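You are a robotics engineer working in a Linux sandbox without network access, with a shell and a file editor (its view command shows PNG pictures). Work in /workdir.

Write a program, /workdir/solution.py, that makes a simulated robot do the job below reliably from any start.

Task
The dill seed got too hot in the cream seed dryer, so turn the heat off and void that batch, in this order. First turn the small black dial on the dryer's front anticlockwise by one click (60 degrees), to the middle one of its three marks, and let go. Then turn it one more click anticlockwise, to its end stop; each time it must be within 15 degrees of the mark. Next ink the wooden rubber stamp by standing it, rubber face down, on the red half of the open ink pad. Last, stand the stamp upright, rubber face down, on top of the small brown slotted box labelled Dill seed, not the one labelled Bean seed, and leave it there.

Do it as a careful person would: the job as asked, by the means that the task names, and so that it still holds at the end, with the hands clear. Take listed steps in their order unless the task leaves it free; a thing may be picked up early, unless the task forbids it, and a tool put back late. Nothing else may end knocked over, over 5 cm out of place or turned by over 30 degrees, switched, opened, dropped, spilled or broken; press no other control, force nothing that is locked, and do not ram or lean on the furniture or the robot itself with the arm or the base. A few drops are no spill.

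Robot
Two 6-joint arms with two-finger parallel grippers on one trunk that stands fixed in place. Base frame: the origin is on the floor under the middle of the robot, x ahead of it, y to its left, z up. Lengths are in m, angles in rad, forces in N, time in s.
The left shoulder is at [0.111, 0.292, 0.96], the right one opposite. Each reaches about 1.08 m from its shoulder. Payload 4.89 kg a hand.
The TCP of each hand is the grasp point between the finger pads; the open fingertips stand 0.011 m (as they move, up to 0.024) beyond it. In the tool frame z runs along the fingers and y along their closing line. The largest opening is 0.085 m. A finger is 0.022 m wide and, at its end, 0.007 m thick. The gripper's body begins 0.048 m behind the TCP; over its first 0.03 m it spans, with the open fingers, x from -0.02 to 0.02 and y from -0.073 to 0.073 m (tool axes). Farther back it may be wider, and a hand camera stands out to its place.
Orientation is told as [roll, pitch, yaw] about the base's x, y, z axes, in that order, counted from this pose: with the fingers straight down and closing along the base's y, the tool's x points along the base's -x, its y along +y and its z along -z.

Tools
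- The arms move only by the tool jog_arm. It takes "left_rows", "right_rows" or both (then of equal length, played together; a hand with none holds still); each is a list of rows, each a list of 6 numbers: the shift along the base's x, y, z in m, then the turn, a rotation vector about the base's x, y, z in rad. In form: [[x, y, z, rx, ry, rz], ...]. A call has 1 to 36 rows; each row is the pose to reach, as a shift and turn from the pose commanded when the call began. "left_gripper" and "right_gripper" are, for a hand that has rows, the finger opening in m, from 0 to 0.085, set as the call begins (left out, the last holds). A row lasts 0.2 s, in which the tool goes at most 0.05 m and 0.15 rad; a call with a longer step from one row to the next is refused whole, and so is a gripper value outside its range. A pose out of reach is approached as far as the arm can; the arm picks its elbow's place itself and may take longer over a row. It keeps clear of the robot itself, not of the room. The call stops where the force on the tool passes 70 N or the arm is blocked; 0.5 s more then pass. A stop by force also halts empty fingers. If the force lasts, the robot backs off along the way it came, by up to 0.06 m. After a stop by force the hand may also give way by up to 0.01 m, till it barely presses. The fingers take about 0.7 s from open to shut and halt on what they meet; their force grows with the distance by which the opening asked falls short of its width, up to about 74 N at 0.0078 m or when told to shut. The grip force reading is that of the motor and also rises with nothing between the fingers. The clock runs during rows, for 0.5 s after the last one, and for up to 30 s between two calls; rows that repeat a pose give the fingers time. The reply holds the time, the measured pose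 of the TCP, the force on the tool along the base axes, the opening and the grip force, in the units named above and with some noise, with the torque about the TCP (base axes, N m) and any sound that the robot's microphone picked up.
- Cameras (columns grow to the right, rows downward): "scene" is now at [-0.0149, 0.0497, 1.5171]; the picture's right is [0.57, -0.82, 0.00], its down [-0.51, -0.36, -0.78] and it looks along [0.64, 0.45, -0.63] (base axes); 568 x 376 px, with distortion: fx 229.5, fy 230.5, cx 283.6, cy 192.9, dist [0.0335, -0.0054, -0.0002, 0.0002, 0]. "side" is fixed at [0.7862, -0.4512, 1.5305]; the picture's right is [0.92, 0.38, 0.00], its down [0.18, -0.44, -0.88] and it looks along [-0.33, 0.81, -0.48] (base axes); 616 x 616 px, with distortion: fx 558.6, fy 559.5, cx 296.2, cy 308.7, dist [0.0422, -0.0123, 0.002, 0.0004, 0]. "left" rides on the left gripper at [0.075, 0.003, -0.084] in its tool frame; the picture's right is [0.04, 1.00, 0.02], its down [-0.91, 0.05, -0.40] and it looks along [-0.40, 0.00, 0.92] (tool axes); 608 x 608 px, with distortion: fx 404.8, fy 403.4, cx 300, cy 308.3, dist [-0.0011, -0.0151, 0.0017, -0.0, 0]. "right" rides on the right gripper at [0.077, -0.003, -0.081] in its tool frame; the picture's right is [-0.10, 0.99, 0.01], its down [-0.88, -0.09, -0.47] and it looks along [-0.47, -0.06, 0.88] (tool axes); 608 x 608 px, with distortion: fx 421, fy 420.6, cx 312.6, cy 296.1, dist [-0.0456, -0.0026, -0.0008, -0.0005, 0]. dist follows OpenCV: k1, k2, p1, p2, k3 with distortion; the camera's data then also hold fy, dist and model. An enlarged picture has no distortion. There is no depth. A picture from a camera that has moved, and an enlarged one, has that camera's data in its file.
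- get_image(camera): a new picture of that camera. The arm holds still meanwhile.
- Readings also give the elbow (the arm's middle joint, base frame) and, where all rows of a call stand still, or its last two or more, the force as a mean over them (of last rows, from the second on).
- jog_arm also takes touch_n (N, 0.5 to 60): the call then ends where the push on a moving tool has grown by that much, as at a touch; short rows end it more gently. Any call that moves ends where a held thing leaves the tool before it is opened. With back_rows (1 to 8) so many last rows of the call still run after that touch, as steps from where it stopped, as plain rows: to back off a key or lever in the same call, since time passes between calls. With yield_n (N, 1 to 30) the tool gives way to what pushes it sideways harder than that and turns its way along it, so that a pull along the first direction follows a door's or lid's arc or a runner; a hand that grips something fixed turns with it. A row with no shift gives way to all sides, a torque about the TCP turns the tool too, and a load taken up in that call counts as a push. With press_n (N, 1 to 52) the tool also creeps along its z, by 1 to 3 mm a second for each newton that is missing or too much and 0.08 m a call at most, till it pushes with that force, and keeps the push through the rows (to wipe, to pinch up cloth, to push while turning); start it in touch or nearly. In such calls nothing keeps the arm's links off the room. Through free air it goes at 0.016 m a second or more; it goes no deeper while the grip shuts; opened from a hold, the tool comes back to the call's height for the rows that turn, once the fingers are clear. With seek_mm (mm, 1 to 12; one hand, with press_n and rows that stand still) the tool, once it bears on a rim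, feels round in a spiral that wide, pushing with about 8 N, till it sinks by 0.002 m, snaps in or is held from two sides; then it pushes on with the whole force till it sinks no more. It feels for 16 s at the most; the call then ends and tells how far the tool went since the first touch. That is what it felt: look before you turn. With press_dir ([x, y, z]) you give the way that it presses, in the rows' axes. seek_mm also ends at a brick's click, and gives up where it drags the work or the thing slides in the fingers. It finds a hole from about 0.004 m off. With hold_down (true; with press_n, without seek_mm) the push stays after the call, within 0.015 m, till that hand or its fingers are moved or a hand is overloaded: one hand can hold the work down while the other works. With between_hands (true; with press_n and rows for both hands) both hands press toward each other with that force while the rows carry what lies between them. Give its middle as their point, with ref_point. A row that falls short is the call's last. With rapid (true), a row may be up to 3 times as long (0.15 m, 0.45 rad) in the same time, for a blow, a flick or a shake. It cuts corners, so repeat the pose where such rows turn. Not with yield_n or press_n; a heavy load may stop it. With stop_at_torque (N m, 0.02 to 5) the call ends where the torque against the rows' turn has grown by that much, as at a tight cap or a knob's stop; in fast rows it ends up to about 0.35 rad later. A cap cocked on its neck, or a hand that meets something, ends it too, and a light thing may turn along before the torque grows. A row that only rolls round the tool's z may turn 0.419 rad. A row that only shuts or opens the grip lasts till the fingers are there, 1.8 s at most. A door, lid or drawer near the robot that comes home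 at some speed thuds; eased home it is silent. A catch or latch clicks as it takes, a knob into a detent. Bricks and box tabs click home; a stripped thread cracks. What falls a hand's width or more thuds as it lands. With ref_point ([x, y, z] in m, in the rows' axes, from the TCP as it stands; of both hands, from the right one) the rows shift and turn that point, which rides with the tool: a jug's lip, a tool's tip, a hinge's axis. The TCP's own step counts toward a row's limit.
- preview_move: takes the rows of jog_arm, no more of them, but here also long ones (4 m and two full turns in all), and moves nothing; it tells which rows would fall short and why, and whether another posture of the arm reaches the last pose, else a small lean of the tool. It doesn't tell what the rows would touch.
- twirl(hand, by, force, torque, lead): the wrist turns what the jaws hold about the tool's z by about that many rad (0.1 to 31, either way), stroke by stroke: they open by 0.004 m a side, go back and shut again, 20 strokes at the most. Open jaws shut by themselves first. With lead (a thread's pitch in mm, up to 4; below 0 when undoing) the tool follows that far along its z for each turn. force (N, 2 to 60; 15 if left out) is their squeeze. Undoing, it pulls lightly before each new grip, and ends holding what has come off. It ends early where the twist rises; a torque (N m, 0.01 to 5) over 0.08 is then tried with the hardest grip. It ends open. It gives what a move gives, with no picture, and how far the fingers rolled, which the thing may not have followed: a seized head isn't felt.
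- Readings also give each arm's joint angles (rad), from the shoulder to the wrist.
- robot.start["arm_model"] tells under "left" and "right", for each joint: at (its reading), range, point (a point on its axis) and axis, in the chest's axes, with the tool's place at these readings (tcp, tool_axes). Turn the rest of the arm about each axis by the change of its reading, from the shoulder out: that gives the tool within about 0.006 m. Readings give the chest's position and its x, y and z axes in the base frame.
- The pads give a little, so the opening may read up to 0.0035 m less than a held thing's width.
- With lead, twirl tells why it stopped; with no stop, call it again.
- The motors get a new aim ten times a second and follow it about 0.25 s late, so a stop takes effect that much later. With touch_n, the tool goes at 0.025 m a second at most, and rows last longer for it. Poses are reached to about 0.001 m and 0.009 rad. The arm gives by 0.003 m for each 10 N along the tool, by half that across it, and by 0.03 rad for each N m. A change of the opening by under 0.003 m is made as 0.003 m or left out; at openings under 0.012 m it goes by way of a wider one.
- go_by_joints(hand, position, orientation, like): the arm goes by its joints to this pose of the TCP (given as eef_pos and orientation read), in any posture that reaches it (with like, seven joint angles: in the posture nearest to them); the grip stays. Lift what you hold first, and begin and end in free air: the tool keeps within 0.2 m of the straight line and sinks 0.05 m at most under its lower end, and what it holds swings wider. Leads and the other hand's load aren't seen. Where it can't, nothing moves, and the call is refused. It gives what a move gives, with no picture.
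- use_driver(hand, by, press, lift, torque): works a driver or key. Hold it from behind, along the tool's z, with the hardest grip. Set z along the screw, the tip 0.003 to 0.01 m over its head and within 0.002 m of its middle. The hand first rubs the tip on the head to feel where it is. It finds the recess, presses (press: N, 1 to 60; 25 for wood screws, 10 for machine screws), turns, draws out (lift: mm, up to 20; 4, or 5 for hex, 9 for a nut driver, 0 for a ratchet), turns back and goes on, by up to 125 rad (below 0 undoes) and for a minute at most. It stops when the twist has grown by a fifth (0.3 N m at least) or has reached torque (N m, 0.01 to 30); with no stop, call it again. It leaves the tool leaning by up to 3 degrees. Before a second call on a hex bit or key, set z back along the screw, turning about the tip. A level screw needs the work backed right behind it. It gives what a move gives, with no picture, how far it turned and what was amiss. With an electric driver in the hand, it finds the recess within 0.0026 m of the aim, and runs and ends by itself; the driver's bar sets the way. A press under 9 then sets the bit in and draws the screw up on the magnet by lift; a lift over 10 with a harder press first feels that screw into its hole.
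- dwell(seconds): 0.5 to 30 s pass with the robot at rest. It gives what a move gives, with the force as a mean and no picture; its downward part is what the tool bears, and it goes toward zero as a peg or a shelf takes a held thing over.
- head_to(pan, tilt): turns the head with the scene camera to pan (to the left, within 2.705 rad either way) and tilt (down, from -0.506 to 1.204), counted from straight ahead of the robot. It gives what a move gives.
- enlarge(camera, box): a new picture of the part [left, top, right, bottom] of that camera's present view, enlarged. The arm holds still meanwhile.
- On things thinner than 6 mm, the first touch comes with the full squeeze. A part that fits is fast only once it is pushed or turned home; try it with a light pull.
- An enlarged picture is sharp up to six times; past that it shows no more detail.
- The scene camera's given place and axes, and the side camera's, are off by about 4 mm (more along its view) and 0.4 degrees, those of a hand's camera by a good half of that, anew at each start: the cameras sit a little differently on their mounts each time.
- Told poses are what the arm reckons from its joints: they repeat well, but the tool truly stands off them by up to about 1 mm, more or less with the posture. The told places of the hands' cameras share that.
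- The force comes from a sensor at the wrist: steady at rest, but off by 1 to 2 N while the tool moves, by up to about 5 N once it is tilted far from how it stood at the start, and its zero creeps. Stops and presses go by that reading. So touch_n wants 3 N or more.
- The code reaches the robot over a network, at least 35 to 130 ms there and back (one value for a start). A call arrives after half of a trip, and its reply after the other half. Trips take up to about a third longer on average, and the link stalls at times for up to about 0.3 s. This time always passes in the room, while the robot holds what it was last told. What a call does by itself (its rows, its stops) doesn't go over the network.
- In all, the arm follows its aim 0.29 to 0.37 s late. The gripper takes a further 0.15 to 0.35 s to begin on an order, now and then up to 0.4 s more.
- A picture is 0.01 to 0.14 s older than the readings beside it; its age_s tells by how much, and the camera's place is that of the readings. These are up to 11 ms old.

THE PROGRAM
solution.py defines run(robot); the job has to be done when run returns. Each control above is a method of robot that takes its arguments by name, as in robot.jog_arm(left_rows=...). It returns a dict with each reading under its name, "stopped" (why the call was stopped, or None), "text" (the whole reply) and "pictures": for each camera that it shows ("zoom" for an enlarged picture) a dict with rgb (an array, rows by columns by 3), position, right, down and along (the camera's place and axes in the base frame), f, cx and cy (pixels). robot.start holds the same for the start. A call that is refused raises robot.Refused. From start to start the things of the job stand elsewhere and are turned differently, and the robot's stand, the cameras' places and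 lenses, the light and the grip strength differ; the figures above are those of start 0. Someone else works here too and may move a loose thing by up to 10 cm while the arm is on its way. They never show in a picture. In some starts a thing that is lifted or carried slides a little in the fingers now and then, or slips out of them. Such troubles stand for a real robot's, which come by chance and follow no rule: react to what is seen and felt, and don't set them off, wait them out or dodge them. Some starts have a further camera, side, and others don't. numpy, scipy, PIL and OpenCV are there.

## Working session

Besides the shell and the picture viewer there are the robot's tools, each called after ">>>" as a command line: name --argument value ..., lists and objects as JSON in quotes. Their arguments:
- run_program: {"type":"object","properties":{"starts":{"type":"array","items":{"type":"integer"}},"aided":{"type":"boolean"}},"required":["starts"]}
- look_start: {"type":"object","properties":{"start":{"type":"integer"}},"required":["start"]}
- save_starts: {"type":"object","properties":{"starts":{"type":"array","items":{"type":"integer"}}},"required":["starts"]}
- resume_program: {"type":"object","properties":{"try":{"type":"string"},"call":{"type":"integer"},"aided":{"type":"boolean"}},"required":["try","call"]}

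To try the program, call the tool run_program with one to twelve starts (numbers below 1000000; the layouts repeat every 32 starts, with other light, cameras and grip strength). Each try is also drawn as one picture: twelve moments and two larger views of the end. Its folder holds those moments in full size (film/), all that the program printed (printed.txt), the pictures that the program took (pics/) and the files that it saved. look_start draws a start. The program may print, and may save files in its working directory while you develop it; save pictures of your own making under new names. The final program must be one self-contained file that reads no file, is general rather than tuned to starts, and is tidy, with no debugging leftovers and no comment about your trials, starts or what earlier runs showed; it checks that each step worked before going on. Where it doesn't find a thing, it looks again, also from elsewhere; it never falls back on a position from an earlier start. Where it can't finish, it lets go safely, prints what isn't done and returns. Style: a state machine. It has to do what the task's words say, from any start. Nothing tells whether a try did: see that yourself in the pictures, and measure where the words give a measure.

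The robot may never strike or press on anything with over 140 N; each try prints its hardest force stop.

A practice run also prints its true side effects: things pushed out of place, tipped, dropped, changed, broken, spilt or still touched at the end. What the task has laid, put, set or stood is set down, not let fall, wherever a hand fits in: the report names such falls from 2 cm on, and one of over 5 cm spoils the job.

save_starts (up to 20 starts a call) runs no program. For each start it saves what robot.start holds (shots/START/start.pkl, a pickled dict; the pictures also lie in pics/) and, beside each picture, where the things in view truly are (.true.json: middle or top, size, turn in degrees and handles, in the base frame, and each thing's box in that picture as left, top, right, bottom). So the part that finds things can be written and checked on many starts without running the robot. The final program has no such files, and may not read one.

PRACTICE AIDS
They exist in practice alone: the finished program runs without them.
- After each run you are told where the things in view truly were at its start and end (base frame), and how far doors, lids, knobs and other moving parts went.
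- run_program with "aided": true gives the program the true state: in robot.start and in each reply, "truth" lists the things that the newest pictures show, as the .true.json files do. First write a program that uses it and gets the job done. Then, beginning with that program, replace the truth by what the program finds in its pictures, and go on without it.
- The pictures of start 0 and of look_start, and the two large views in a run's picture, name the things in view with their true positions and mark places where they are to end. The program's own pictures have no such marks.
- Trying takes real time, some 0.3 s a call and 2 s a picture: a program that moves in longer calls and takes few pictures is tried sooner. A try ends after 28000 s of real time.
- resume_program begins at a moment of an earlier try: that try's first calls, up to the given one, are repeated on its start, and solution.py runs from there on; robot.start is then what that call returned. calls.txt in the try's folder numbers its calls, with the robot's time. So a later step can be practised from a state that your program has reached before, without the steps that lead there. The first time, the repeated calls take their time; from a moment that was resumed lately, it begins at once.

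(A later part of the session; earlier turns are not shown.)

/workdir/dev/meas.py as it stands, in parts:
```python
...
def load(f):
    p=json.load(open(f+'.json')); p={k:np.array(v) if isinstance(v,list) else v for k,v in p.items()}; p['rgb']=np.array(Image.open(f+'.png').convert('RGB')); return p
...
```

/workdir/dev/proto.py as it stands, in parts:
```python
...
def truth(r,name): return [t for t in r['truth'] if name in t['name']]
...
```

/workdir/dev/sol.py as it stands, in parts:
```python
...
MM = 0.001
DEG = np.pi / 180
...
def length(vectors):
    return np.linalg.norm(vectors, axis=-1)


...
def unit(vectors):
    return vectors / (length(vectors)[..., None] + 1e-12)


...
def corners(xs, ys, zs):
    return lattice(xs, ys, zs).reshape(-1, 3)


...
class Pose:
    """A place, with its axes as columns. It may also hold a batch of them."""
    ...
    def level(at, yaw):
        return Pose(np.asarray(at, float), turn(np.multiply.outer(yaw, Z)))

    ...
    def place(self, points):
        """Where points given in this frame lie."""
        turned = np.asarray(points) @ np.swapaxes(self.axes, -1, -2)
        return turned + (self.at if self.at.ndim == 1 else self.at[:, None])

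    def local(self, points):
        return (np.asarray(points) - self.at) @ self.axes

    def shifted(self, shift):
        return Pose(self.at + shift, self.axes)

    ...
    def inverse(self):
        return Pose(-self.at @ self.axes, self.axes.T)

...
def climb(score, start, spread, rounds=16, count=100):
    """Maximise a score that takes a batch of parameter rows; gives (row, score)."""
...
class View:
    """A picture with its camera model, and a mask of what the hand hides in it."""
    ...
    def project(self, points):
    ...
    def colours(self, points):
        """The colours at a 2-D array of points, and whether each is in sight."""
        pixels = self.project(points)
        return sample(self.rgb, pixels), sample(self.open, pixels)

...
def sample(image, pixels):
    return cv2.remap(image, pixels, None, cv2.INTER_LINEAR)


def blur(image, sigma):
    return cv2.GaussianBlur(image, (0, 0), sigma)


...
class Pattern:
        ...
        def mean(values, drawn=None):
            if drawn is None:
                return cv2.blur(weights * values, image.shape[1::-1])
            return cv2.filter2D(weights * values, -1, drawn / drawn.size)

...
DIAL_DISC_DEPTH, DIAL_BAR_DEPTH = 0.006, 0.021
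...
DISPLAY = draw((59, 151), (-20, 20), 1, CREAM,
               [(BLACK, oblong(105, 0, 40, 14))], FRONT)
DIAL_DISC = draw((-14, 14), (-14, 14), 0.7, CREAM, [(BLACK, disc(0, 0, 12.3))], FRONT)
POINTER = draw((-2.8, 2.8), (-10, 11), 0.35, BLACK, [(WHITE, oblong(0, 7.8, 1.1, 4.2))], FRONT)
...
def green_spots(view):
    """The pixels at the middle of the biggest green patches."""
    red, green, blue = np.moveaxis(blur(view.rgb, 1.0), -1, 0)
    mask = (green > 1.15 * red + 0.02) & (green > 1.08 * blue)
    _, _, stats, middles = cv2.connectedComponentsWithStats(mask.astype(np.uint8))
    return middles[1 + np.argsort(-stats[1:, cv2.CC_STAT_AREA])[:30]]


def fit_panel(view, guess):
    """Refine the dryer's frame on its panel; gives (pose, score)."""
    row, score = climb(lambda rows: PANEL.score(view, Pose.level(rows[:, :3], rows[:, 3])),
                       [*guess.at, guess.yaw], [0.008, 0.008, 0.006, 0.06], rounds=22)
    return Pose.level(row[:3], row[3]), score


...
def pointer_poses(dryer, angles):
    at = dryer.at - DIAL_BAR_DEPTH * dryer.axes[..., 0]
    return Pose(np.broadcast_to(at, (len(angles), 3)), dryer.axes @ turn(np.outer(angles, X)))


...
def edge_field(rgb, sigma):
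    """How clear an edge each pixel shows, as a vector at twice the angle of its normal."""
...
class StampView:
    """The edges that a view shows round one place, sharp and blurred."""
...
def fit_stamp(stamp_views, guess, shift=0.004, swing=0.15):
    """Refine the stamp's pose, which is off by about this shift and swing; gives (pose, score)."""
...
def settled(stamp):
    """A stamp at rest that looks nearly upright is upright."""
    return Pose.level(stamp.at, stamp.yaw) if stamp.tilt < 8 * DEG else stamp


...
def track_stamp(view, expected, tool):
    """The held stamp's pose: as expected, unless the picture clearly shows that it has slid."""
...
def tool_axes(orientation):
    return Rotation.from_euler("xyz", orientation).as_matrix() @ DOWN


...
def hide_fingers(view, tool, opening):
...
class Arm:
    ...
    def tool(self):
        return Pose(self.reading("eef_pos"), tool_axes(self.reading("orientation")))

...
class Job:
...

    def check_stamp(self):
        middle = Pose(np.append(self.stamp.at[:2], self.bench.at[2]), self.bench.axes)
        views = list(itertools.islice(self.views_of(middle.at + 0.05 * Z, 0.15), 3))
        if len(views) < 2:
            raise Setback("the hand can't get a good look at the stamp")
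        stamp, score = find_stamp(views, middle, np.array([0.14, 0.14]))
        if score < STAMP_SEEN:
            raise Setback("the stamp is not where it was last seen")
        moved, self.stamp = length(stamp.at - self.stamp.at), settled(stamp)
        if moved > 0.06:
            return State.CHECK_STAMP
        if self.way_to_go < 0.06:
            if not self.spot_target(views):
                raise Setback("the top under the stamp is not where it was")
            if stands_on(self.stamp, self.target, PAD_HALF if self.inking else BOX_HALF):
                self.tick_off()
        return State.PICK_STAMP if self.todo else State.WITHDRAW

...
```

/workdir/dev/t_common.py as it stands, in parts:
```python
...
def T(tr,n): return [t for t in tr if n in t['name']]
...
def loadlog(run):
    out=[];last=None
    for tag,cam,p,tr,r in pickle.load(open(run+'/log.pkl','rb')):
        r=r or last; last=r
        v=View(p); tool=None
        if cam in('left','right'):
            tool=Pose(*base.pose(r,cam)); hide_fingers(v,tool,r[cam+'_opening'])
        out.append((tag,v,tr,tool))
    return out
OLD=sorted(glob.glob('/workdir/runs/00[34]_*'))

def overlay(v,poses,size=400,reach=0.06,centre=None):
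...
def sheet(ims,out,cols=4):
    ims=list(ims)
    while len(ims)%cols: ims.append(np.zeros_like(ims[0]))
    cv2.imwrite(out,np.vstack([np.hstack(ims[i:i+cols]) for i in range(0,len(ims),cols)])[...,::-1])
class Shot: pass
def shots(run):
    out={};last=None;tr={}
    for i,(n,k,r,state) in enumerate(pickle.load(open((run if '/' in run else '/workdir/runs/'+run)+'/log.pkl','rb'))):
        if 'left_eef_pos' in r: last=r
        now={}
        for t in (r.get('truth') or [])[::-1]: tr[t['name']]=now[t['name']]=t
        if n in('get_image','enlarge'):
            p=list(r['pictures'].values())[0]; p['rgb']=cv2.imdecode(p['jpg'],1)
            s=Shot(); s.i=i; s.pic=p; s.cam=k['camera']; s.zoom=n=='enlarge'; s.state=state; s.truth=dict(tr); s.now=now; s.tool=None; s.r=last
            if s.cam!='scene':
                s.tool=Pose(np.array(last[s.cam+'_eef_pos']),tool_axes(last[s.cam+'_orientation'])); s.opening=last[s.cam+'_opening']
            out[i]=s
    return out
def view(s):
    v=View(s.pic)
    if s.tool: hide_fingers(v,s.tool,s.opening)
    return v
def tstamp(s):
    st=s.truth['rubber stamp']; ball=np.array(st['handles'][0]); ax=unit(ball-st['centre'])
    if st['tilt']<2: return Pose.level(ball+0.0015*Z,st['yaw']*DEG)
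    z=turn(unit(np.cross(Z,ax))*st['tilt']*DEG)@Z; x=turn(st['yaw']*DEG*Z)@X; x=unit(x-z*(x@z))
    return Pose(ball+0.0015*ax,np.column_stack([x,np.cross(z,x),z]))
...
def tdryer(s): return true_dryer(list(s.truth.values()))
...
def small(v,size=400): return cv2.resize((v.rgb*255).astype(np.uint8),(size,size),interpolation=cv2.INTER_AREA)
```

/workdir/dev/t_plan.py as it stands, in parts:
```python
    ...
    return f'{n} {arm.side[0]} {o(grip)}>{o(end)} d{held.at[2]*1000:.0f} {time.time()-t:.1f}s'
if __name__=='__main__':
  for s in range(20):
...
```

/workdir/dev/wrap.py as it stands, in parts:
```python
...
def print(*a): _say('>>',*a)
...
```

```bash
cd /workdir && cut -c1-150 runs/008_start48/trace.txt; sed -n '/SURVEY_BENCH/,$p' runs/008_start47/trace.txt | cut -c1-150 | sed 's/ F .*//' | head -48
cat > dev/t3.py <<'E'
from t_common import *
S=shots('008_start48'); ims=[]
for s in list(S.values())[:6]:
    v=view(s); im=(v.rgb*255).astype(np.uint8).copy()
    for g in green_spots(v): cv2.circle(im,(int(g[0]),int(g[1])),9,(255,0,255),1)
    ims.append(im); print(s.i,round(float(fit_panel(v,tdryer(s))[1]),2), v.colours(tdryer(s).place([[0,-0.205,0.006],[0,-0.205,-0.008],[0,-0.17,0]])[None])[0]*255)
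sheet(ims,'/tmp/a.png',3)
E
cd dev && OMP_NUM_THREADS=1 python3 t3.py
```

```text
FIND_DRYER #0 left t 0.0 op 0.0852 0.1 F [0. 0. 0.]
    find_panel #1 (0.37, [-68.0, -527.7, -103.7]) 1.0s
    find_panel #4 (0.42, [-374.2, -575.8, 20.8]) 0.9s
    find_panel #7 (0.44, [-198.5, -683.1, -63.4]) 1.1s
    find_panel #9 (0.44, [-192.2, -708.8, -66.3]) 1.1s
    find_panel #11 (0.42, [-376.0, -572.7, 32.3]) 1.1s
    find_panel #13 (0.38, [-402.6, -621.3, 27.0]) 1.1s
    find_panel #15 (0.35, [-471.5, 224.0, 173.6]) 0.9s
    find_panel #17 (0.28, [-1811.0, -815.7, 254.9]) 0.3s
>> The dryer is nowhere to be seen.
WITHDRAW #17 left t 11.1 op 0.0852 0.1 F [-1.   0.   0.8]
>> Not done: turn the dial to its middle mark; turn the dial to its end stop; ink the stamp on the pad; stand the stamp on the Dill seed box
SURVEY_BENCH #27 left t 70.7 op 0.0851 0.0
    find_stamp #33 (0.49, 'err [-1.2, -5.6, -4.7] tilt 0/0 dyaw -2') 12.6s
    find_tops #33 ('pad', [(0.88, [-3, -5, -2])]) 10.5s
    find_tops #33 ('box', [(0.95, [7, 116, -2]), (0.95, [-2, -4, -2])]) 12.9s
READ_LABELS #33 right t 79.7 op 0.0851 0.1
    read_label #36 Bean 0.0s
    read_label #39 Dill 0.0s
CHECK_STAMP #39 right t 115.4 op 0.0851 0.1
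    find_stamp #45 (0.5, 'err [-1.5, -4.7, -4.4] tilt 1/0 dyaw -1') 15.3s
PICK_STAMP #45 right t 124.0 op 0.0851 0.0
    plan_pick #45 ('right', [0.0, 0.0, 9.0]) 0.2s
    stamp_in_place #47 (True, 0.53, 'err [0.1, -4.0, -4.7] tilt 2/0 dyaw -3')
    stamp_in_place #49 (True, 0.54, 'err [-0.3, -3.8, -4.8] tilt 1/0 dyaw -2')
CARRY_STAMP #50 right t 149.3 op 0.0311 62.6
CHECK_HOVER #51 right t 153.9 op 0.0295 54.9
    track_stamp #52 ('SLID', 'err [-13.5, 6.8, -12.8] tilt 31/13 dyaw -2') 0.9s
CARRY_STAMP #52 right t 153.9 op 0.0295 54.9
CHECK_HOVER #53 right t 158.7 op 0.0295 54.0
    track_stamp #54 ('steady', 'err [-17.9, 7.1, -3.6] tilt 0/29 dyaw -0') 0.9s
    find_tops #54 ('pad', []) 1.0s
    spot_target #54 (False, 0.67, [-3, -5, -2])
FIND_TARGET #54 right t 158.7 op 0.0295 54.0
    track_stamp #56 ('steady', 'err [-17.8, 7.0, -4.5] tilt 0/29 dyaw -0') 0.8s
    find_tops #56 ('pad', []) 1.1s
    spot_target #56 (False, 0.67, [-3, -5, -2])
    track_stamp #58 ('steady', 'err [-14.4, -12.3, -3.6] tilt 0/30 dyaw -0') 0.8s
    find_tops #58 ('pad', []) 1.0s
    spot_target #58 (False, 0.49, [-3, -5, -2])
    track_stamp #60 ('steady', 'err [-17.8, 7.8, -4.0] tilt 0/27 dyaw -1') 0.8s
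    find_tops #60 ('pad', []) 1.0s
    spot_target #60 (False, 0.54, [-3, -5, -2])
    track_stamp #62 ('steady', 'err [-2.0, 19.3, -3.4] tilt 1/28 dyaw -0') 0.8s
    find_tops #62 ('pad', []) 1.1s
    spot_target #62 (False, 0.5, [-3, -5, -2])
    track_stamp #64 ('steady', 'err [-15.3, -12.4, -3.4] tilt 0/25 dyaw -1') 0.8s
    find_tops #64 ('pad', []) 1.0s
    spot_target #64 (False, 0.44, [-3, -5, -2])
    track_stamp #66 ('steady', 'err [-17.9, 6.8, -4.0] tilt 0/25 dyaw -1') 0.8s
    find_tops #66 ('pad', []) 1.0s
    spot_target #66 (False, 0.47, [-3, -5, -2])
    track_stamp #68 ('steady', 'err [-2.1, 19.4, -3.5] tilt 0/25 dyaw -1') 0.9s
    find_tops #68 ('pad', []) 1.0s
    spot_target #68 (False, 0.49, [-3, -5, -2])
    track_stamp #70 ('steady', 'err [-14.7, -12.6, -4.1] tilt 0/25 dyaw -1') 0.7s
    find_tops #70 ('pad', []) 1.0s
    spot_target #70 (False, 0.4, [-3, -5, -2])
>> Setback in FIND_TARGET: the top for the stamp is not to be seen
RECOVER #70 right t 210.2 op 0.0295 54.9
1 0.05 [[[77.1 73.  75.5]
  [74.6 68.8 74.5]
  [85.6 80.9 85.8]]]
4 0.16 [[[190.3 219.6 235.3]
  [196.9 222.1 234.8]
  [192.5 220.7 234.7]]]
7 0.24 [[[128.5 124.7 135.6]
  [135.7 131.6 144.4]
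  [132.8 127.4 139.7]]]
9 0.02 [[[0. 0. 0.]
  [0. 0. 0.]
  [0. 0. 0.]]]
11 0.26 [[[146.2 138.1 149.1]
  [130.8 124.  136.4]
  [139.8 130.8 141.7]]]
13 0.0 [[[0. 0. 0.]
  [0. 0. 0.]
  [0. 0. 0.]]]
```

View /tmp/a.png

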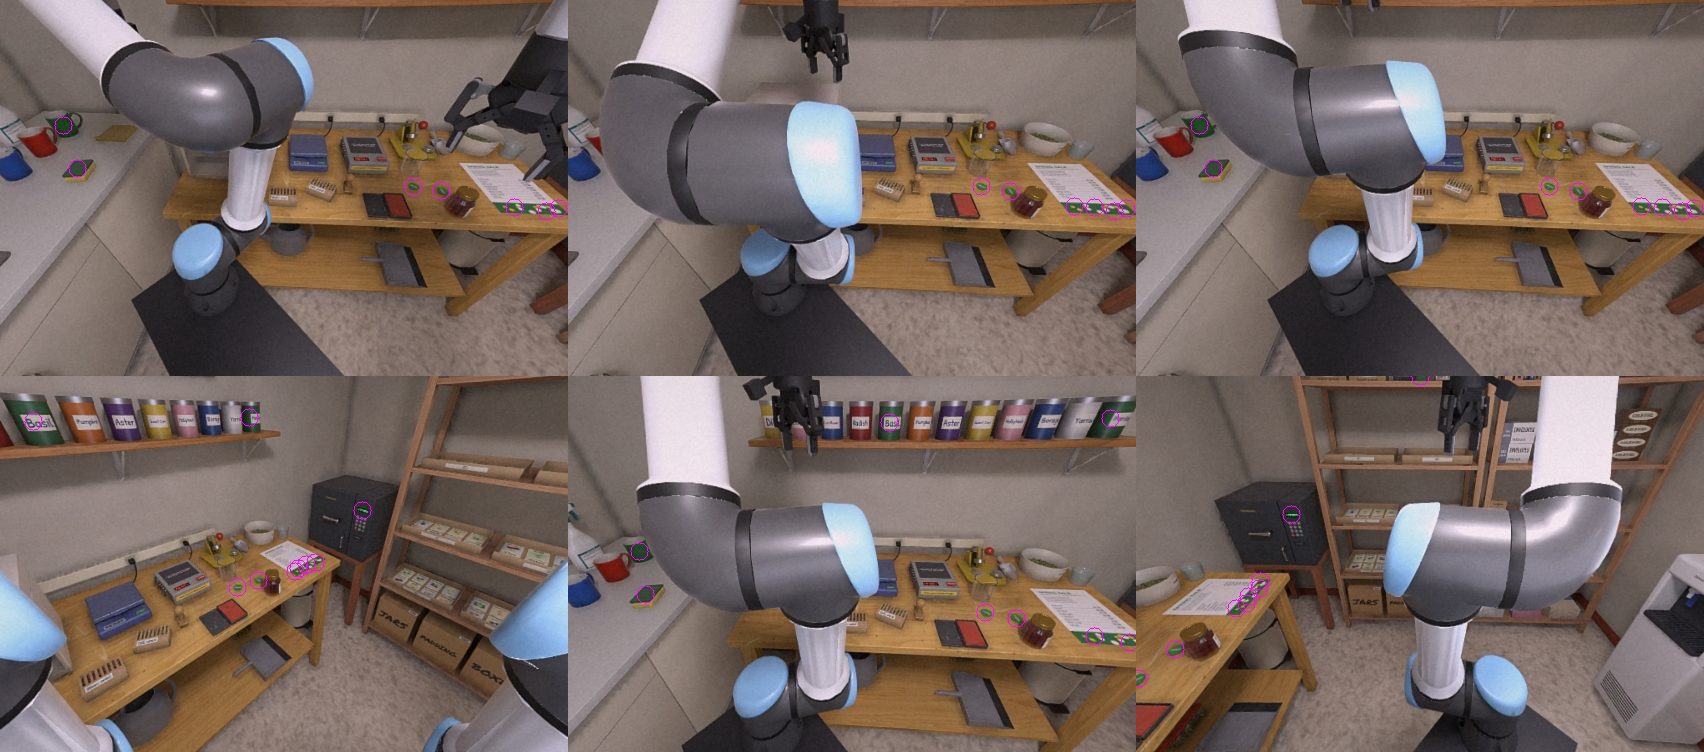

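```bash
cd /workdir && cat > dev/t3.py <<'E'
from t_common import *
S=shots('008_start47'); ims=[]
s0=S[49]; st,_=fit_stamp([StampView(view(s0),tstamp(s0).at)],tstamp(s0).shifted(np.array([-1.5,-4.7,-4.4])*MM),0.003,0.04); held=s0.tool.inverse()@settled(st)
ims.append(overlay(view(s0),[st,tstamp(s0)],450))
for i in(52,54,58):
    s=S[i]; v=view(s); e=s.tool@held; p=track_stamp(v,e,s.tool); t=tstamp(s); held=s.tool.inverse()@p
    sv=[StampView(v,e.at)]
    print(i,'true in tool',s.tool.local(t.at)*1000,s.tool.axes.T@t.axes[:,2]*100,'fit',held.at*1000,held.axes[:,2]*100,'scores',[round(float(x),2) for x in(fit_stamp(sv,e,0.003,0.025)[1],fit_stamp(sv,p)[1],fit_stamp(sv,t)[1])],s.truth['rubber stamp']['tilt'])
    ims.append(overlay(v,[p,t],450))
sheet(ims,'/tmp/a.png',4)
E
cd dev && OMP_NUM_THREADS=1 python3 t3.py
```

```text
52 true in tool [-2.7 -0.9 -7.9] [ -0.2 -22.8 -97.4] fit [-2.8 -2.6 -1.2] [  4.5 -20.4 -97.8] scores [0.34, 0.53, 0.52] 13
54 true in tool [-2.7 -0.3 -7.6] [ -0.5 -23.  -97.3] fit [-2.8 -2.6 -1.2] [  4.5 -20.4 -97.8] scores [0.63, 0.62, 0.64] 29
58 true in tool [-2.4 -0.6 -7.6] [ -1.5 -23.4 -97.2] fit [-2.8 -2.6 -1.2] [  4.5 -20.4 -97.8] scores [0.54, 0.56, 0.54] 30
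```

View /tmp/a.png

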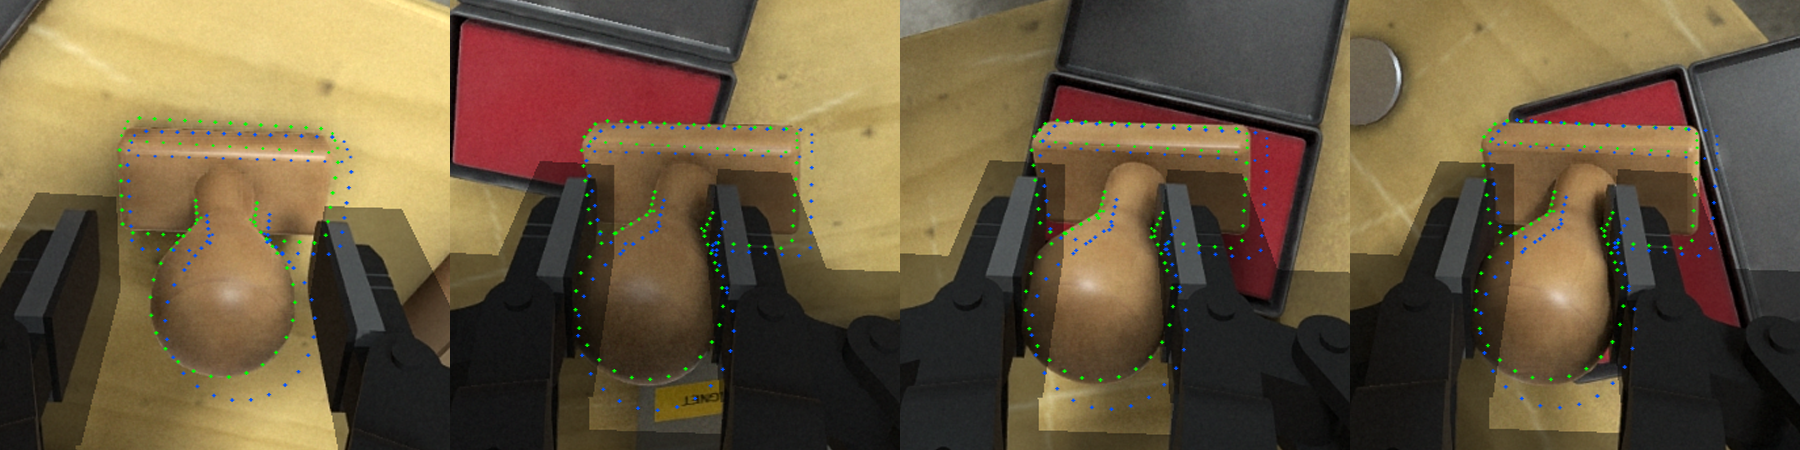

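```bash
cd /workdir && cat > dev/t_seat.py <<'E'
from t_common import *
for run in sorted(sum((glob.glob('/workdir/runs/'+a) for a in sys.argv[1:]),[])):
    tool=None;line=[];prev=None;lastop=1
    for n,k,r,state in pickle.load(open(run+'/log.pkl','rb')):
        if 'left_eef_pos' in r: last=r
        if n!='get_image' or k['camera']=='scene': continue
        c=k['camera']; st=[t for t in r.get('truth') or [] if t['name']=='rubber stamp']
        if not st: continue
        tool=Pose(np.array(last[c+'_eef_pos']),tool_axes(last[c+'_orientation'])); s=Shot(); s.truth={'rubber stamp':st[0]}; t=tstamp(s)
        b=tool.local(t.at)*1000; ax=np.degrees(np.arcsin((tool.axes.T@t.axes[:,2])[:2])); op=last[c+'_opening']
        if length(b)>25: continue
        cur=np.r_[b,ax]
        if op>0.04: line.append(f'\n   pre {b.round().astype(int)}'); prev=None; continue
        if prev is None or abs(cur-prev)[:3].max()>1.7 or abs(cur-prev)[3:].max()>3: line.append(f'{b.round().astype(int)}{ax.round().astype(int)} {op*1000:.1f}/{last[c+"_finger_force"]:.0f}'); prev=cur
        else: line.append('.')
    print(run[-11:],' '.join(line).replace('\n   ','| ').replace('  ',' ').replace('. ','.')[:330])
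E
cd dev && OMP_NUM_THREADS=1 python3 t_seat.py '00[5-8]_*'
```

```text
/005_start0 | pre [1 3 5] [ 1 -1 4][ 0 -6] 31.0/62 ..| pre [0 3 5] [ 0 -1 5][0 0] 31.3/69 .[0 0 4][3 3] 31.3/74 .
/005_start4 | pre [0 1 7] [1 0 7][0 0] 31.2/22 ..| pre [0 1 7] [0 0 7][0 0] 31.2/22 .[ 0 -1 7][ 0 -3] 31.2/22 .
/005_start5 | pre [ 0 -1 6] [0 0 6][-2 2] 31.4/72 .[0 0 6][1 2] 31.4/73 | pre [1 0 7] [1 1 7][0 0] 31.4/78 ...
/006_start1 [-1 0 4][-16 -7] 30.8/59 | pre [0 2 6] [0 0 6][-15  0] 30.8/58 .
006_start11 | pre [2 0 5] [2 0 6][0 0] 31.2/72 ..| pre [2 0 6] [ 1 -1 6][ 0 -3] 30.7/71 ...
006_start34 | pre [4 3 5] [3 1 6][0 0] 31.3/80 ..| pre [-1 4 7] [0 0 7][0 0] 31.3/75 ...
006_start35 | pre [ 0 -1 5] [ 0 -2 4][-2 -9] 30.8/85 ..| pre [-1 -1 7] [-1 -2 7][0 0] 31.2/69 ...
006_start38 | pre [-1 3 2] [0 0 2][0 0] 31.2/83 ..| pre [-1 1 5] [-1 1 5][0 0] 30.4/77 ...
006_start39 | pre [ 2 -2 8] [3 0 8][0 0] 31.4/50 ..| pre [ 2 -1 7] [2 0 8][0 0] 31.4/49 ..
006_start40 | pre [3 0 7] [3 0 8][0 0] 31.4/63 .| pre [2 3 7] [2 0 8][0 0] 30.7/58 ..
006_start41 [0 0 8][0 0] 30.7/48 .
006_start42 | pre [0 2 5] [0 0 6][0 0] 30.8/38 .| pre [0 1 6] [0 0 6][0 0] 31.1/36 ..
006_start44 | pre [0 1 6] [0 0 5][0 0] 31.1/72 ..| pre [0 1 5] [1 0 6][0 0] 31.1/72 ...
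006_start45 | pre [0 0 6] [1 0 6][0 0] 30.7/43 .| pre [0 1 6] [-1 1 7][0 0] 30.7/44 ..
006_start46 | pre [-2 4 2] [-2 0 2][0 0] 31.2/38 ..| pre [-2 2 1] [-2 0 1][0 0] 29.6/34 ..
/007_start1 [1 1 4][-15  4] 30.8/67 ........[1 0 4][-17  9] 30.8/67 ................[-1 0 5][-17 14] 30.0/69 .....
007_start10 | pre [-3 3 4] [-3 0 4][0 0] 30.7/78 .| pre [2 3 4] [ 1 -1 5][0 0] 31.3/78 ..
007_start15 | pre [2 4 6] [1 0 7][0 0] 31.2/66 ..| pre [2 3 6] [ 3 -1 7][0 0] 31.2/60 ...
007_start17 | pre [ 1 -1 6] [1 0 6][0 0] 31.3/53 ..| pre [ 2 -1 5] [2 0 5][0 0] 30.4/52 ..........................................................................................................................................................................................
007_start18 | pre [ 0 -3 3] [0 0 4][0 0] 30.8/75 ..| pre [-1 -1 3] [ 0 -1 3][0 0] 31.2/75 ...
007_start19 | pre [1 0 4] [1 0 5][0 0] 31.4/38 ...| pre [2 0 4] [2 0 5][0 0] 31.4/38 ...
007_start38 | pre [0 2 2] [0 0 2][0 0] 31.2/83 ..| pre [-1 0 6] [-1 0 6][0 0] 30.4/77 ...
007_start44 | pre [0 2 5] [0 0 5][0 0] 31.1/73 ..| pre [0 1 7] [0 0 7][0 0] 31.1/73 ...
008_start32 | pre [-1 1 5]
008_start36 | pre [0 2 3] [-1 -1 3][0 0] 31.2/73 ..| pre [1 3 3] | pre [1 2 3] [1 0 3][0 0] 31.2/73 ..
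008_start37 | pre [1 0 7]
008_start47 | pre [-2 5 2] [-3 -1 -8][ 0 -13] 29.5/55 .....[-3 -1 -8][ 4 -14] 29.5/54 ...| pre [-3 3 1] [-3 0 3][0 0] 31.1/54
008_start48 
008_start49 | pre [0 0 4] [0 0 5][0 0] 31.1/40 ..| pre [ 1 -1 5] [1 0 6][0 0] 30.1/40
```

```bash
cd /workdir && cat > dev/t3.py <<'E'
from t_common import *
ims=[]
for run,idx in(('008_start47',2),('007_start17',1)):
    S=shots(run); s=[s for s in S.values() if s.state=='survey_bench'][idx]; v=View(s.pic); gap=s.opening/2; print(s.opening)
    for side in(-1,1):
        c=v.project(s.tool.place([0,side*(gap+.004),-0.008])); r=85; k=450/(2*r); o=c-r
        im=cv2.warpAffine((np.clip(v.rgb,0,1)**0.55*255).astype(np.uint8),np.array([[k,0,-k*o[0]],[0,k,-k*o[1]]],float),(450,450),flags=cv2.INTER_CUBIC)
        for p in corners([-.011,.011],[side*gap,side*(gap+.007)],[0.011,0.011-0.0375]):
            u=(v.project(s.tool.place(p))-o)*k; cv2.circle(im,(int(u[0]),int(u[1])),3,(0,255,0),-1)
        ims.append(im)
sheet(ims,'/tmp/a.png',4)
E
cd dev && OMP_NUM_THREADS=1 python3 t3.py
```

```text
0.0851
0.0849
```

View /tmp/a.png

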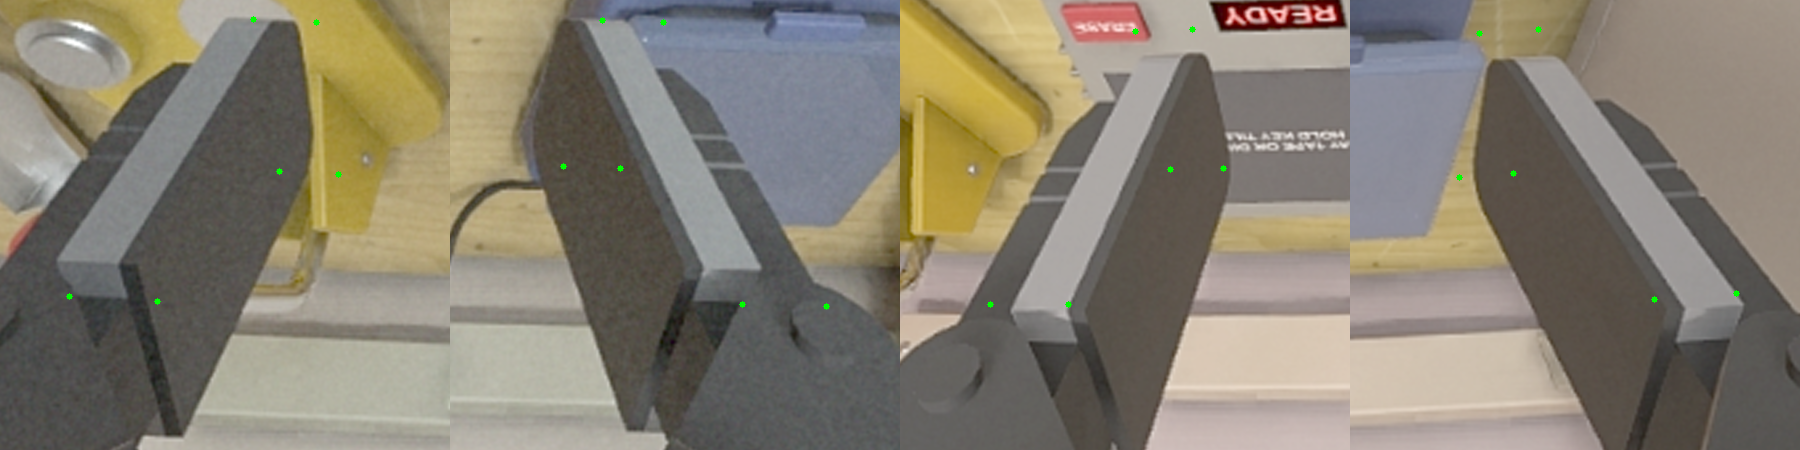

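```bash
cd /workdir && cat > dev/t_mount.py <<'E'
from t_common import *
def lines(g):
    a,b,tip,ln=g  # strip inner, outer, tip, length
    return np.array([[[11,a,tip-5],[11,a,tip-35]],[[11,b,tip-5],[11,b,tip-35]],[[-11,0,tip-5],[-11,0,tip-35]],[[-6,0,tip],[6,0,tip]],[[11,a+1,tip-ln],[11,b-1,tip-ln]]])*MM
def mount(views,tools,opening,g=(1.3,7.5,11,37.5)):
    L=lines(g)+opening/2*Y; L=np.vstack([L,L*[1,-1,1]])
    pts=np.linspace(L[:,0],L[:,1],12).reshape(-1,3); tg=np.tile(unit(L[:,1]-L[:,0]),(12,1))
    field=np.mean([edge_field(v.rgb,1.2) for v in views],0); v=views[0]; tool=tools[0]
    def score(rows,f):
        p=pts+rows[:,None]; px=v.project(tool.place(p)); tx,ty=np.moveaxis(unit(v.project(tool.place(p+MM*tg))-px),-1,0)
        e=sample(f,px); return (e[...,0]*(ty*ty-tx*tx)-2*e[...,1]*tx*ty).mean(1)
    grid=corners(*[np.arange(-9,9.1,0.75)*MM]*3)
    r=grid[score(grid,blur(field,1.2)).argmax()]
    return climb(lambda rows:score(rows,field),r,[0.0004]*3,rounds=8,count=60)
if __name__=='__main__':
  for run in sorted(glob.glob('/workdir/runs/00[78]_*')):
    S=shots(run); sv=[s for s in S.values() if s.state=='survey_bench'][:3]; cs=[s for s in S.values() if s.state=='check_stamp'][:3]
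    if not sv or 'rubber stamp' not in cs[-1].truth: continue
    e,sc=mount([View(s.pic) for s in sv],[s.tool for s in sv],sv[0].opening)
    one=[mount([View(s.pic)],[s.tool],s.opening) for s in sv+cs]
    t=tstamp(cs[-1]); out=[]
    for ee in(0*e,e):
        vs=[]
        for s in cs:
            v=View(s.pic); v.camera=v.camera.shifted(-s.tool.axes@ee); hide_fingers(v,s.tool,s.opening); vs.append(v)
        p,f=fit_stamp([StampView(v,t.at) for v in vs],t); out+=[(p.at-t.at)*1000,round(float(f),2)]
    print(run[-7:],e*1000,f'{sc:.2f} spread {max(length(o[0]-e) for o in one)*1000:.1f} min {min(o[1] for o in one):.2f}',*out); del S
E
cd dev && OMP_NUM_THREADS=1 python3 t_mount.py
```

```text
_start1 [-1.9 -1.6  0. ] 0.83 spread 0.8 min 0.79 [ 1.2 -1.8 -2.6] 0.66 [-0.1 -0.2 -4.7] 0.67
start10 [-0.5 -3.7 -0.3] 0.82 spread 0.6 min 0.79 [ 0.  -3.5 -2.9] 0.53 [-0.8  0.1 -2.9] 0.62
start15 [-3.7 -2.9  1. ] 0.83 spread 0.8 min 0.74 [ 5.2 -1.3 -4.2] 0.44 [ 0.3 -0.6 -2.9] 0.46
start17 [-0.8  1.2 -0.2] 0.77 spread 0.5 min 0.75 [-0.2  1.3 -0.6] 0.61 [-0.1 -0.3 -1.2] 0.63
start18 [-1.4  1.2  4.7] 0.83 spread 0.7 min 0.74 [-1.4  2.3 -3. ] 0.58 [-1.5  0.8 -1.8] 0.6
start19 [-1.4 -0.3  2.5] 0.81 spread 0.7 min 0.73 [ 0.5  1.3 -2.4] 0.56 [-0.   1.4 -2.7] 0.54
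start38 [ 1.2 -1.1 -1. ] 0.78 spread 0.6 min 0.76 [-1.8 -1.3 -3.1] 0.65 [-0.5 -1.  -3.6] 0.64
start44 [-1.  -1.   0.6] 0.81 spread 0.4 min 0.77 [ 0.3 -1.2 -1.1] 0.59 [-0.3 -0.3 -2.2] 0.6
start32 [ 0.2 -2.3 -2.6] 0.77 spread 0.6 min 0.75 [ 0.7 -1.  -1.6] 0.53 [-1.1  0.6 -2.1] 0.56
start36 [ 0.3 -2.3  0.4] 0.83 spread 0.5 min 0.79 [-0.  -2.1 -3.6] 0.5 [-0.5  0.8 -2. ] 0.58
start37 [-1.5 -0.4 -0.6] 0.80 spread 0.7 min 0.77 [-0.3 -0.5  0.8] 0.62 [-0.6  0.5 -1. ] 0.62
start47 [ 0.6 -3.7  3. ] 0.81 spread 0.7 min 0.78 [-1.5 -4.6 -4.1] 0.47 [ 0.1 -0.9 -2.3] 0.55
start49 [-0.6  0.8  1.2] 0.81 spread 0.5 min 0.77 [-0.4  0.5 -1.6] 0.54 [-0.1 -0.2 -1.5] 0.56
```

```bash
cd /workdir && cat > dev/t_mount2.py <<'E'
from t_mount import *
def fit_dial2(views,guess,angle,spread):
    def score(rows):
        dryer=Pose.level(rows[:,:3],rows[:,3]); middle=dryer.shifted(-DIAL_DISC_DEPTH/2*dryer.axes[...,0])
        parts=[(DISPLAY,dryer),(DIAL_DISC,middle),(POINTER,pointer_poses(dryer,np.full(len(rows),angle)))]
        return np.mean([p.score(v,q,rows[:,4]) for v in views for p,q in parts],0)-0.002*np.square((rows[:,4]-1)/0.02)
    row,fit=climb(score,[*guess.at,guess.yaw,1],[spread]*3+[6*spread,0.004],rounds=16,count=60)
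    return Pose.level(row[:3],row[3]),row[4],fit
for run in sorted(glob.glob('/workdir/runs/00[678]_*'))[int(sys.argv[1])::2]:
    S=shots(run); sv=[s for s in S.values() if s.state=='measure_dial'][:4]
    if not sv: continue
    one=[mount([View(s.pic)],[s.tool],s.opening) for s in sv]; e=one[0][0]; vs=[]
    for s in sv:
        v=View(s.pic); v.camera=v.camera.shifted(-s.tool.axes@e); hide_fingers(v,s.tool,s.opening); vs.append(v)
    t=tdryer(sv[-1]); p,k,f=fit_dial2(vs,t,60*DEG,0.0015)
    print(run[-11:],sv[0].cam[0],e*1000,f'spread {max(length(o[0]-e) for o in one)*1000:.1f} min {min(o[1] for o in one):.2f}',t.local(p.at)*1000,f'{k:.3f} {f:.2f}'); del S
E
cd dev && (OMP_NUM_THREADS=1 python3 t_mount2.py 0 > /tmp/o0 2>&1 & sleep 1; OMP_NUM_THREADS=1 python3 t_mount2.py 1 > /tmp/o1 2>&1; wait; cat /tmp/o0 /tmp/o1)
```

```text
/006_start1 l [ 2.3  0.1 -2.3] spread 0.3 min 0.82 [ 1.7 -0.2 -1.8] 1.012 0.76
006_start34 l [-1.3 -5.   4.5] spread 0.7 min 0.82 [-0.1  0.2  0.2] 1.003 0.76
006_start38 l [0.7 1.9 0.5] spread 1.4 min 0.76 [-0.3  0.1 -0.9] 1.004 0.75
006_start40 l [-0.6  3.6  1.2] spread 0.5 min 0.83 [ 1.  -0.7  0.3] 1.014 0.75
006_start42 l [ 1.2  0.1 -3.1] spread 0.4 min 0.84 [-0.5  0.7 -0.8] 1.004 0.80
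006_start45 l [ 1.6 -1.9  1.7] spread 0.4 min 0.82 [-1.4  0.9 -0.4] 1.000 0.74
/007_start1 l [ 2.4  0.  -2.4] spread 0.4 min 0.82 [ 1.4 -0.2 -1.6] 1.011 0.76
007_start15 l [ 0.6 -3.7 -0. ] spread 0.3 min 0.85 [0.6 0.3 0.2] 1.012 0.74
007_start18 l [-1.1 -0.7  0.9] spread 0.7 min 0.84 [1.6 0.4 0.1] 1.009 0.75
007_start38 l [0.7 1.8 0.3] spread 0.3 min 0.85 [-0.6  0.  -0.8] 0.999 0.75
008_start32 l [ 0.7 -1.9 -3. ] spread 0.6 min 0.79 [ 1.1  0.8 -1.2] 1.004 0.75
008_start37 l [ 1.4 -0.7 -2.5] spread 0.5 min 0.84 [-0.  -0.1  1.5] 1.003 0.77
006_start11 l [-0.1 -0.2  2.6] spread 0.7 min 0.83 [-1.2  0.1 -0.3] 0.997 0.74
006_start35 l [-3.2  0.2  4.3] spread 0.3 min 0.77 [-0.8 -0.4 -0.7] 1.006 0.76
006_start39 l [-1.6 -0.1  1. ] spread 0.7 min 0.81 [-0.5  0.6 -0.2] 1.007 0.74
006_start41 l [-0.9 -0.3  0.1] spread 0.4 min 0.86 [-0.9  0.4  0.1] 0.997 0.75
006_start44 l [-1.8  0.1 -0.7] spread 0.5 min 0.82 [-0.1  0.5  0.1] 1.010 0.78
006_start46 l [ 1.4 -1.7 -3.2] spread 0.4 min 0.77 [ 2.1 -0.1  0.7] 1.006 0.75
007_start10 l [ 1.3 -2.1 -1.2] spread 0.2 min 0.82 [-0.9  0.4 -0.1] 0.999 0.75
007_start17 l [-0.3  1.1 -1. ] spread 0.9 min 0.77 [ 0.6  0.4 -0.2] 1.003 0.76
007_start19 l [-0.8 -0.2  2.1] spread 0.4 min 0.83 [-1.4  0.6 -0.2] 0.990 0.73
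007_start44 l [-1.8  0.1 -0.7] spread 0.4 min 0.83 [-0.1  0.6  0.1] 1.010 0.78
008_start36 l [-1.7 -1.8 -1.9] spread 0.7 min 0.85 [ 0.8 -0.4 -0.6] 1.006 0.74
008_start47 l [ 1.2  1.5 -0.6] spread 0.5 min 0.85 [ 2.3 -0.8 -1.7] 1.010 0.73
008_start49 l [-0.3  0.8  1.4] spread 0.5 min 0.84 [-0.5  0.6  0.1] 1.004 0.72
```

```bash
cd /workdir && for s in 49 47 32 37; do echo == $s; sed -n '/DROP/,$p' runs/008_start$s/trace.txt | cut -c1-130 | sed 's/ t [0-9].*//' | grep -v "^RECOVER\|^WITHDRAW\|read_label\|READ_L" | head -13; done
cat > dev/t3.py <<'E'
from t_common import *
ims=[]
for run in('49','47','32','37'):
    S=shots('008_start'+run); txt=open(f'/workdir/runs/008_start{run}/trace.txt').read(); import re
    n=int(re.search(r'#(\d+)',txt[txt.index('DROP'):]).group(1))
    ss=[s for s in S.values() if s.i>n][:2]; ims+=[small(view(s)) for s in ss]; del S
sheet(ims,'/tmp/a.png',4)
E
cd dev && OMP_NUM_THREADS=1 python3 t3.py
```

```text
== 49
>> DROP VOID dir 225
CHECK_HOVER #77 left
>> The stamp has left the fingers.
CHECK_STAMP #79 left
    find_stamp #85 (0.52, 'err [1.4, -0.3, -0.6] tilt 108/108 dyaw 3') 16.0s
CHECK_STAMP #85 left
    find_stamp #91 (0.6, 'err [-0.3, -0.5, -0.1] tilt 107/108 dyaw 10') 9.0s
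PICK_STAMP #91 left
>> Setback in PICK_STAMP: there is no free way to take the stamp and stand it
SURVEY_BENCH #93 left
    find_stamp #99 (0.55, 'err [1.9, 0.7, -2.4] tilt 109/108 dyaw 3') 18.8s
    find_tops #99 ('pad', [(0.89, [-1, 1, 0])]) 9.9s
    find_tops #99 ('box', [(0.96, [-1, 2, 0]), (0.95, [-73, 82, 0])]) 11.7s
== 47
>> DROP INK dir 318
CHECK_HOVER #107 right
>> The stamp has left the fingers.
CHECK_STAMP #109 right
    find_stamp #115 (0.49, 'err [-3.3, -4.2, -2.2] tilt 107/107 dyaw -0') 15.4s
CHECK_STAMP #115 right
    find_stamp #121 (0.48, 'err [-3.2, -3.8, -1.8] tilt 106/107 dyaw 1') 8.1s
PICK_STAMP #121 right
>> Setback in PICK_STAMP: there is no free way to take the stamp and stand it
SURVEY_BENCH #123 right
    find_stamp #129 (0.48, 'err [-2.4, -4.4, -2.1] tilt 105/107 dyaw -0') 18.5s
    find_tops #129 ('pad', [(0.8, [-3, -4, -2])]) 9.6s
    find_tops #129 ('box', [(0.96, [7, 116, -2]), (0.95, [-2, -4, -2])]) 12.2s
== 32
>> DROP INK dir 175
    heard: thud
CHECK_HOVER #55 left
>> The stamp has left the fingers.
CHECK_STAMP #57 left
    find_stamp #63 (0.27, 'err [-39.8, 168.6, 858.1] tilt 134/89 dyaw 64') 16.7s
>> Setback in CHECK_STAMP: the stamp is not where it was last seen
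SURVEY_BENCH #65 left
    find_stamp #71 (0.41, 'err [-275.9, 513.2, 855.2] tilt 123/89 dyaw -78') 18.3s
    find_tops #71 ('pad', [(0.93, [0, -2, -1])]) 10.2s
    find_tops #71 ('box', [(0.95, [1, -2, -1]), (0.88, [-150, 80, -1])]) 12.4s
CHECK_STAMP #92 left
    find_stamp #98 (0.37, 'err [-278.4, 503.3, 874.1] tilt 49/89 dyaw 55') 16.3s
== 37
>> DROP INK dir 34
    heard: thud
CHECK_HOVER #55 right
>> The stamp has left the fingers.
CHECK_STAMP #57 right
    find_stamp #63 (0.34, 'err [117.9, -302.4, 856.4] tilt 133/89 dyaw -22') 16.0s
>> Setback in CHECK_STAMP: the stamp is not where it was last seen
SURVEY_BENCH #65 right
    find_stamp #71 (0.39, 'err [117.5, -328.0, 915.9] tilt 71/89 dyaw 83') 17.6s
    find_tops #71 ('pad', [(0.9, [0, -1, 1])]) 10.2s
    find_tops #71 ('box', [(0.96, [59, 88, 1]), (0.95, [0, -1, 1])]) 12.9s
CHECK_STAMP #77 right
    find_stamp #83 (0.33, 'err [-49.6, -359.6, 897.4] tilt 42/89 dyaw 32') 16.4s
```

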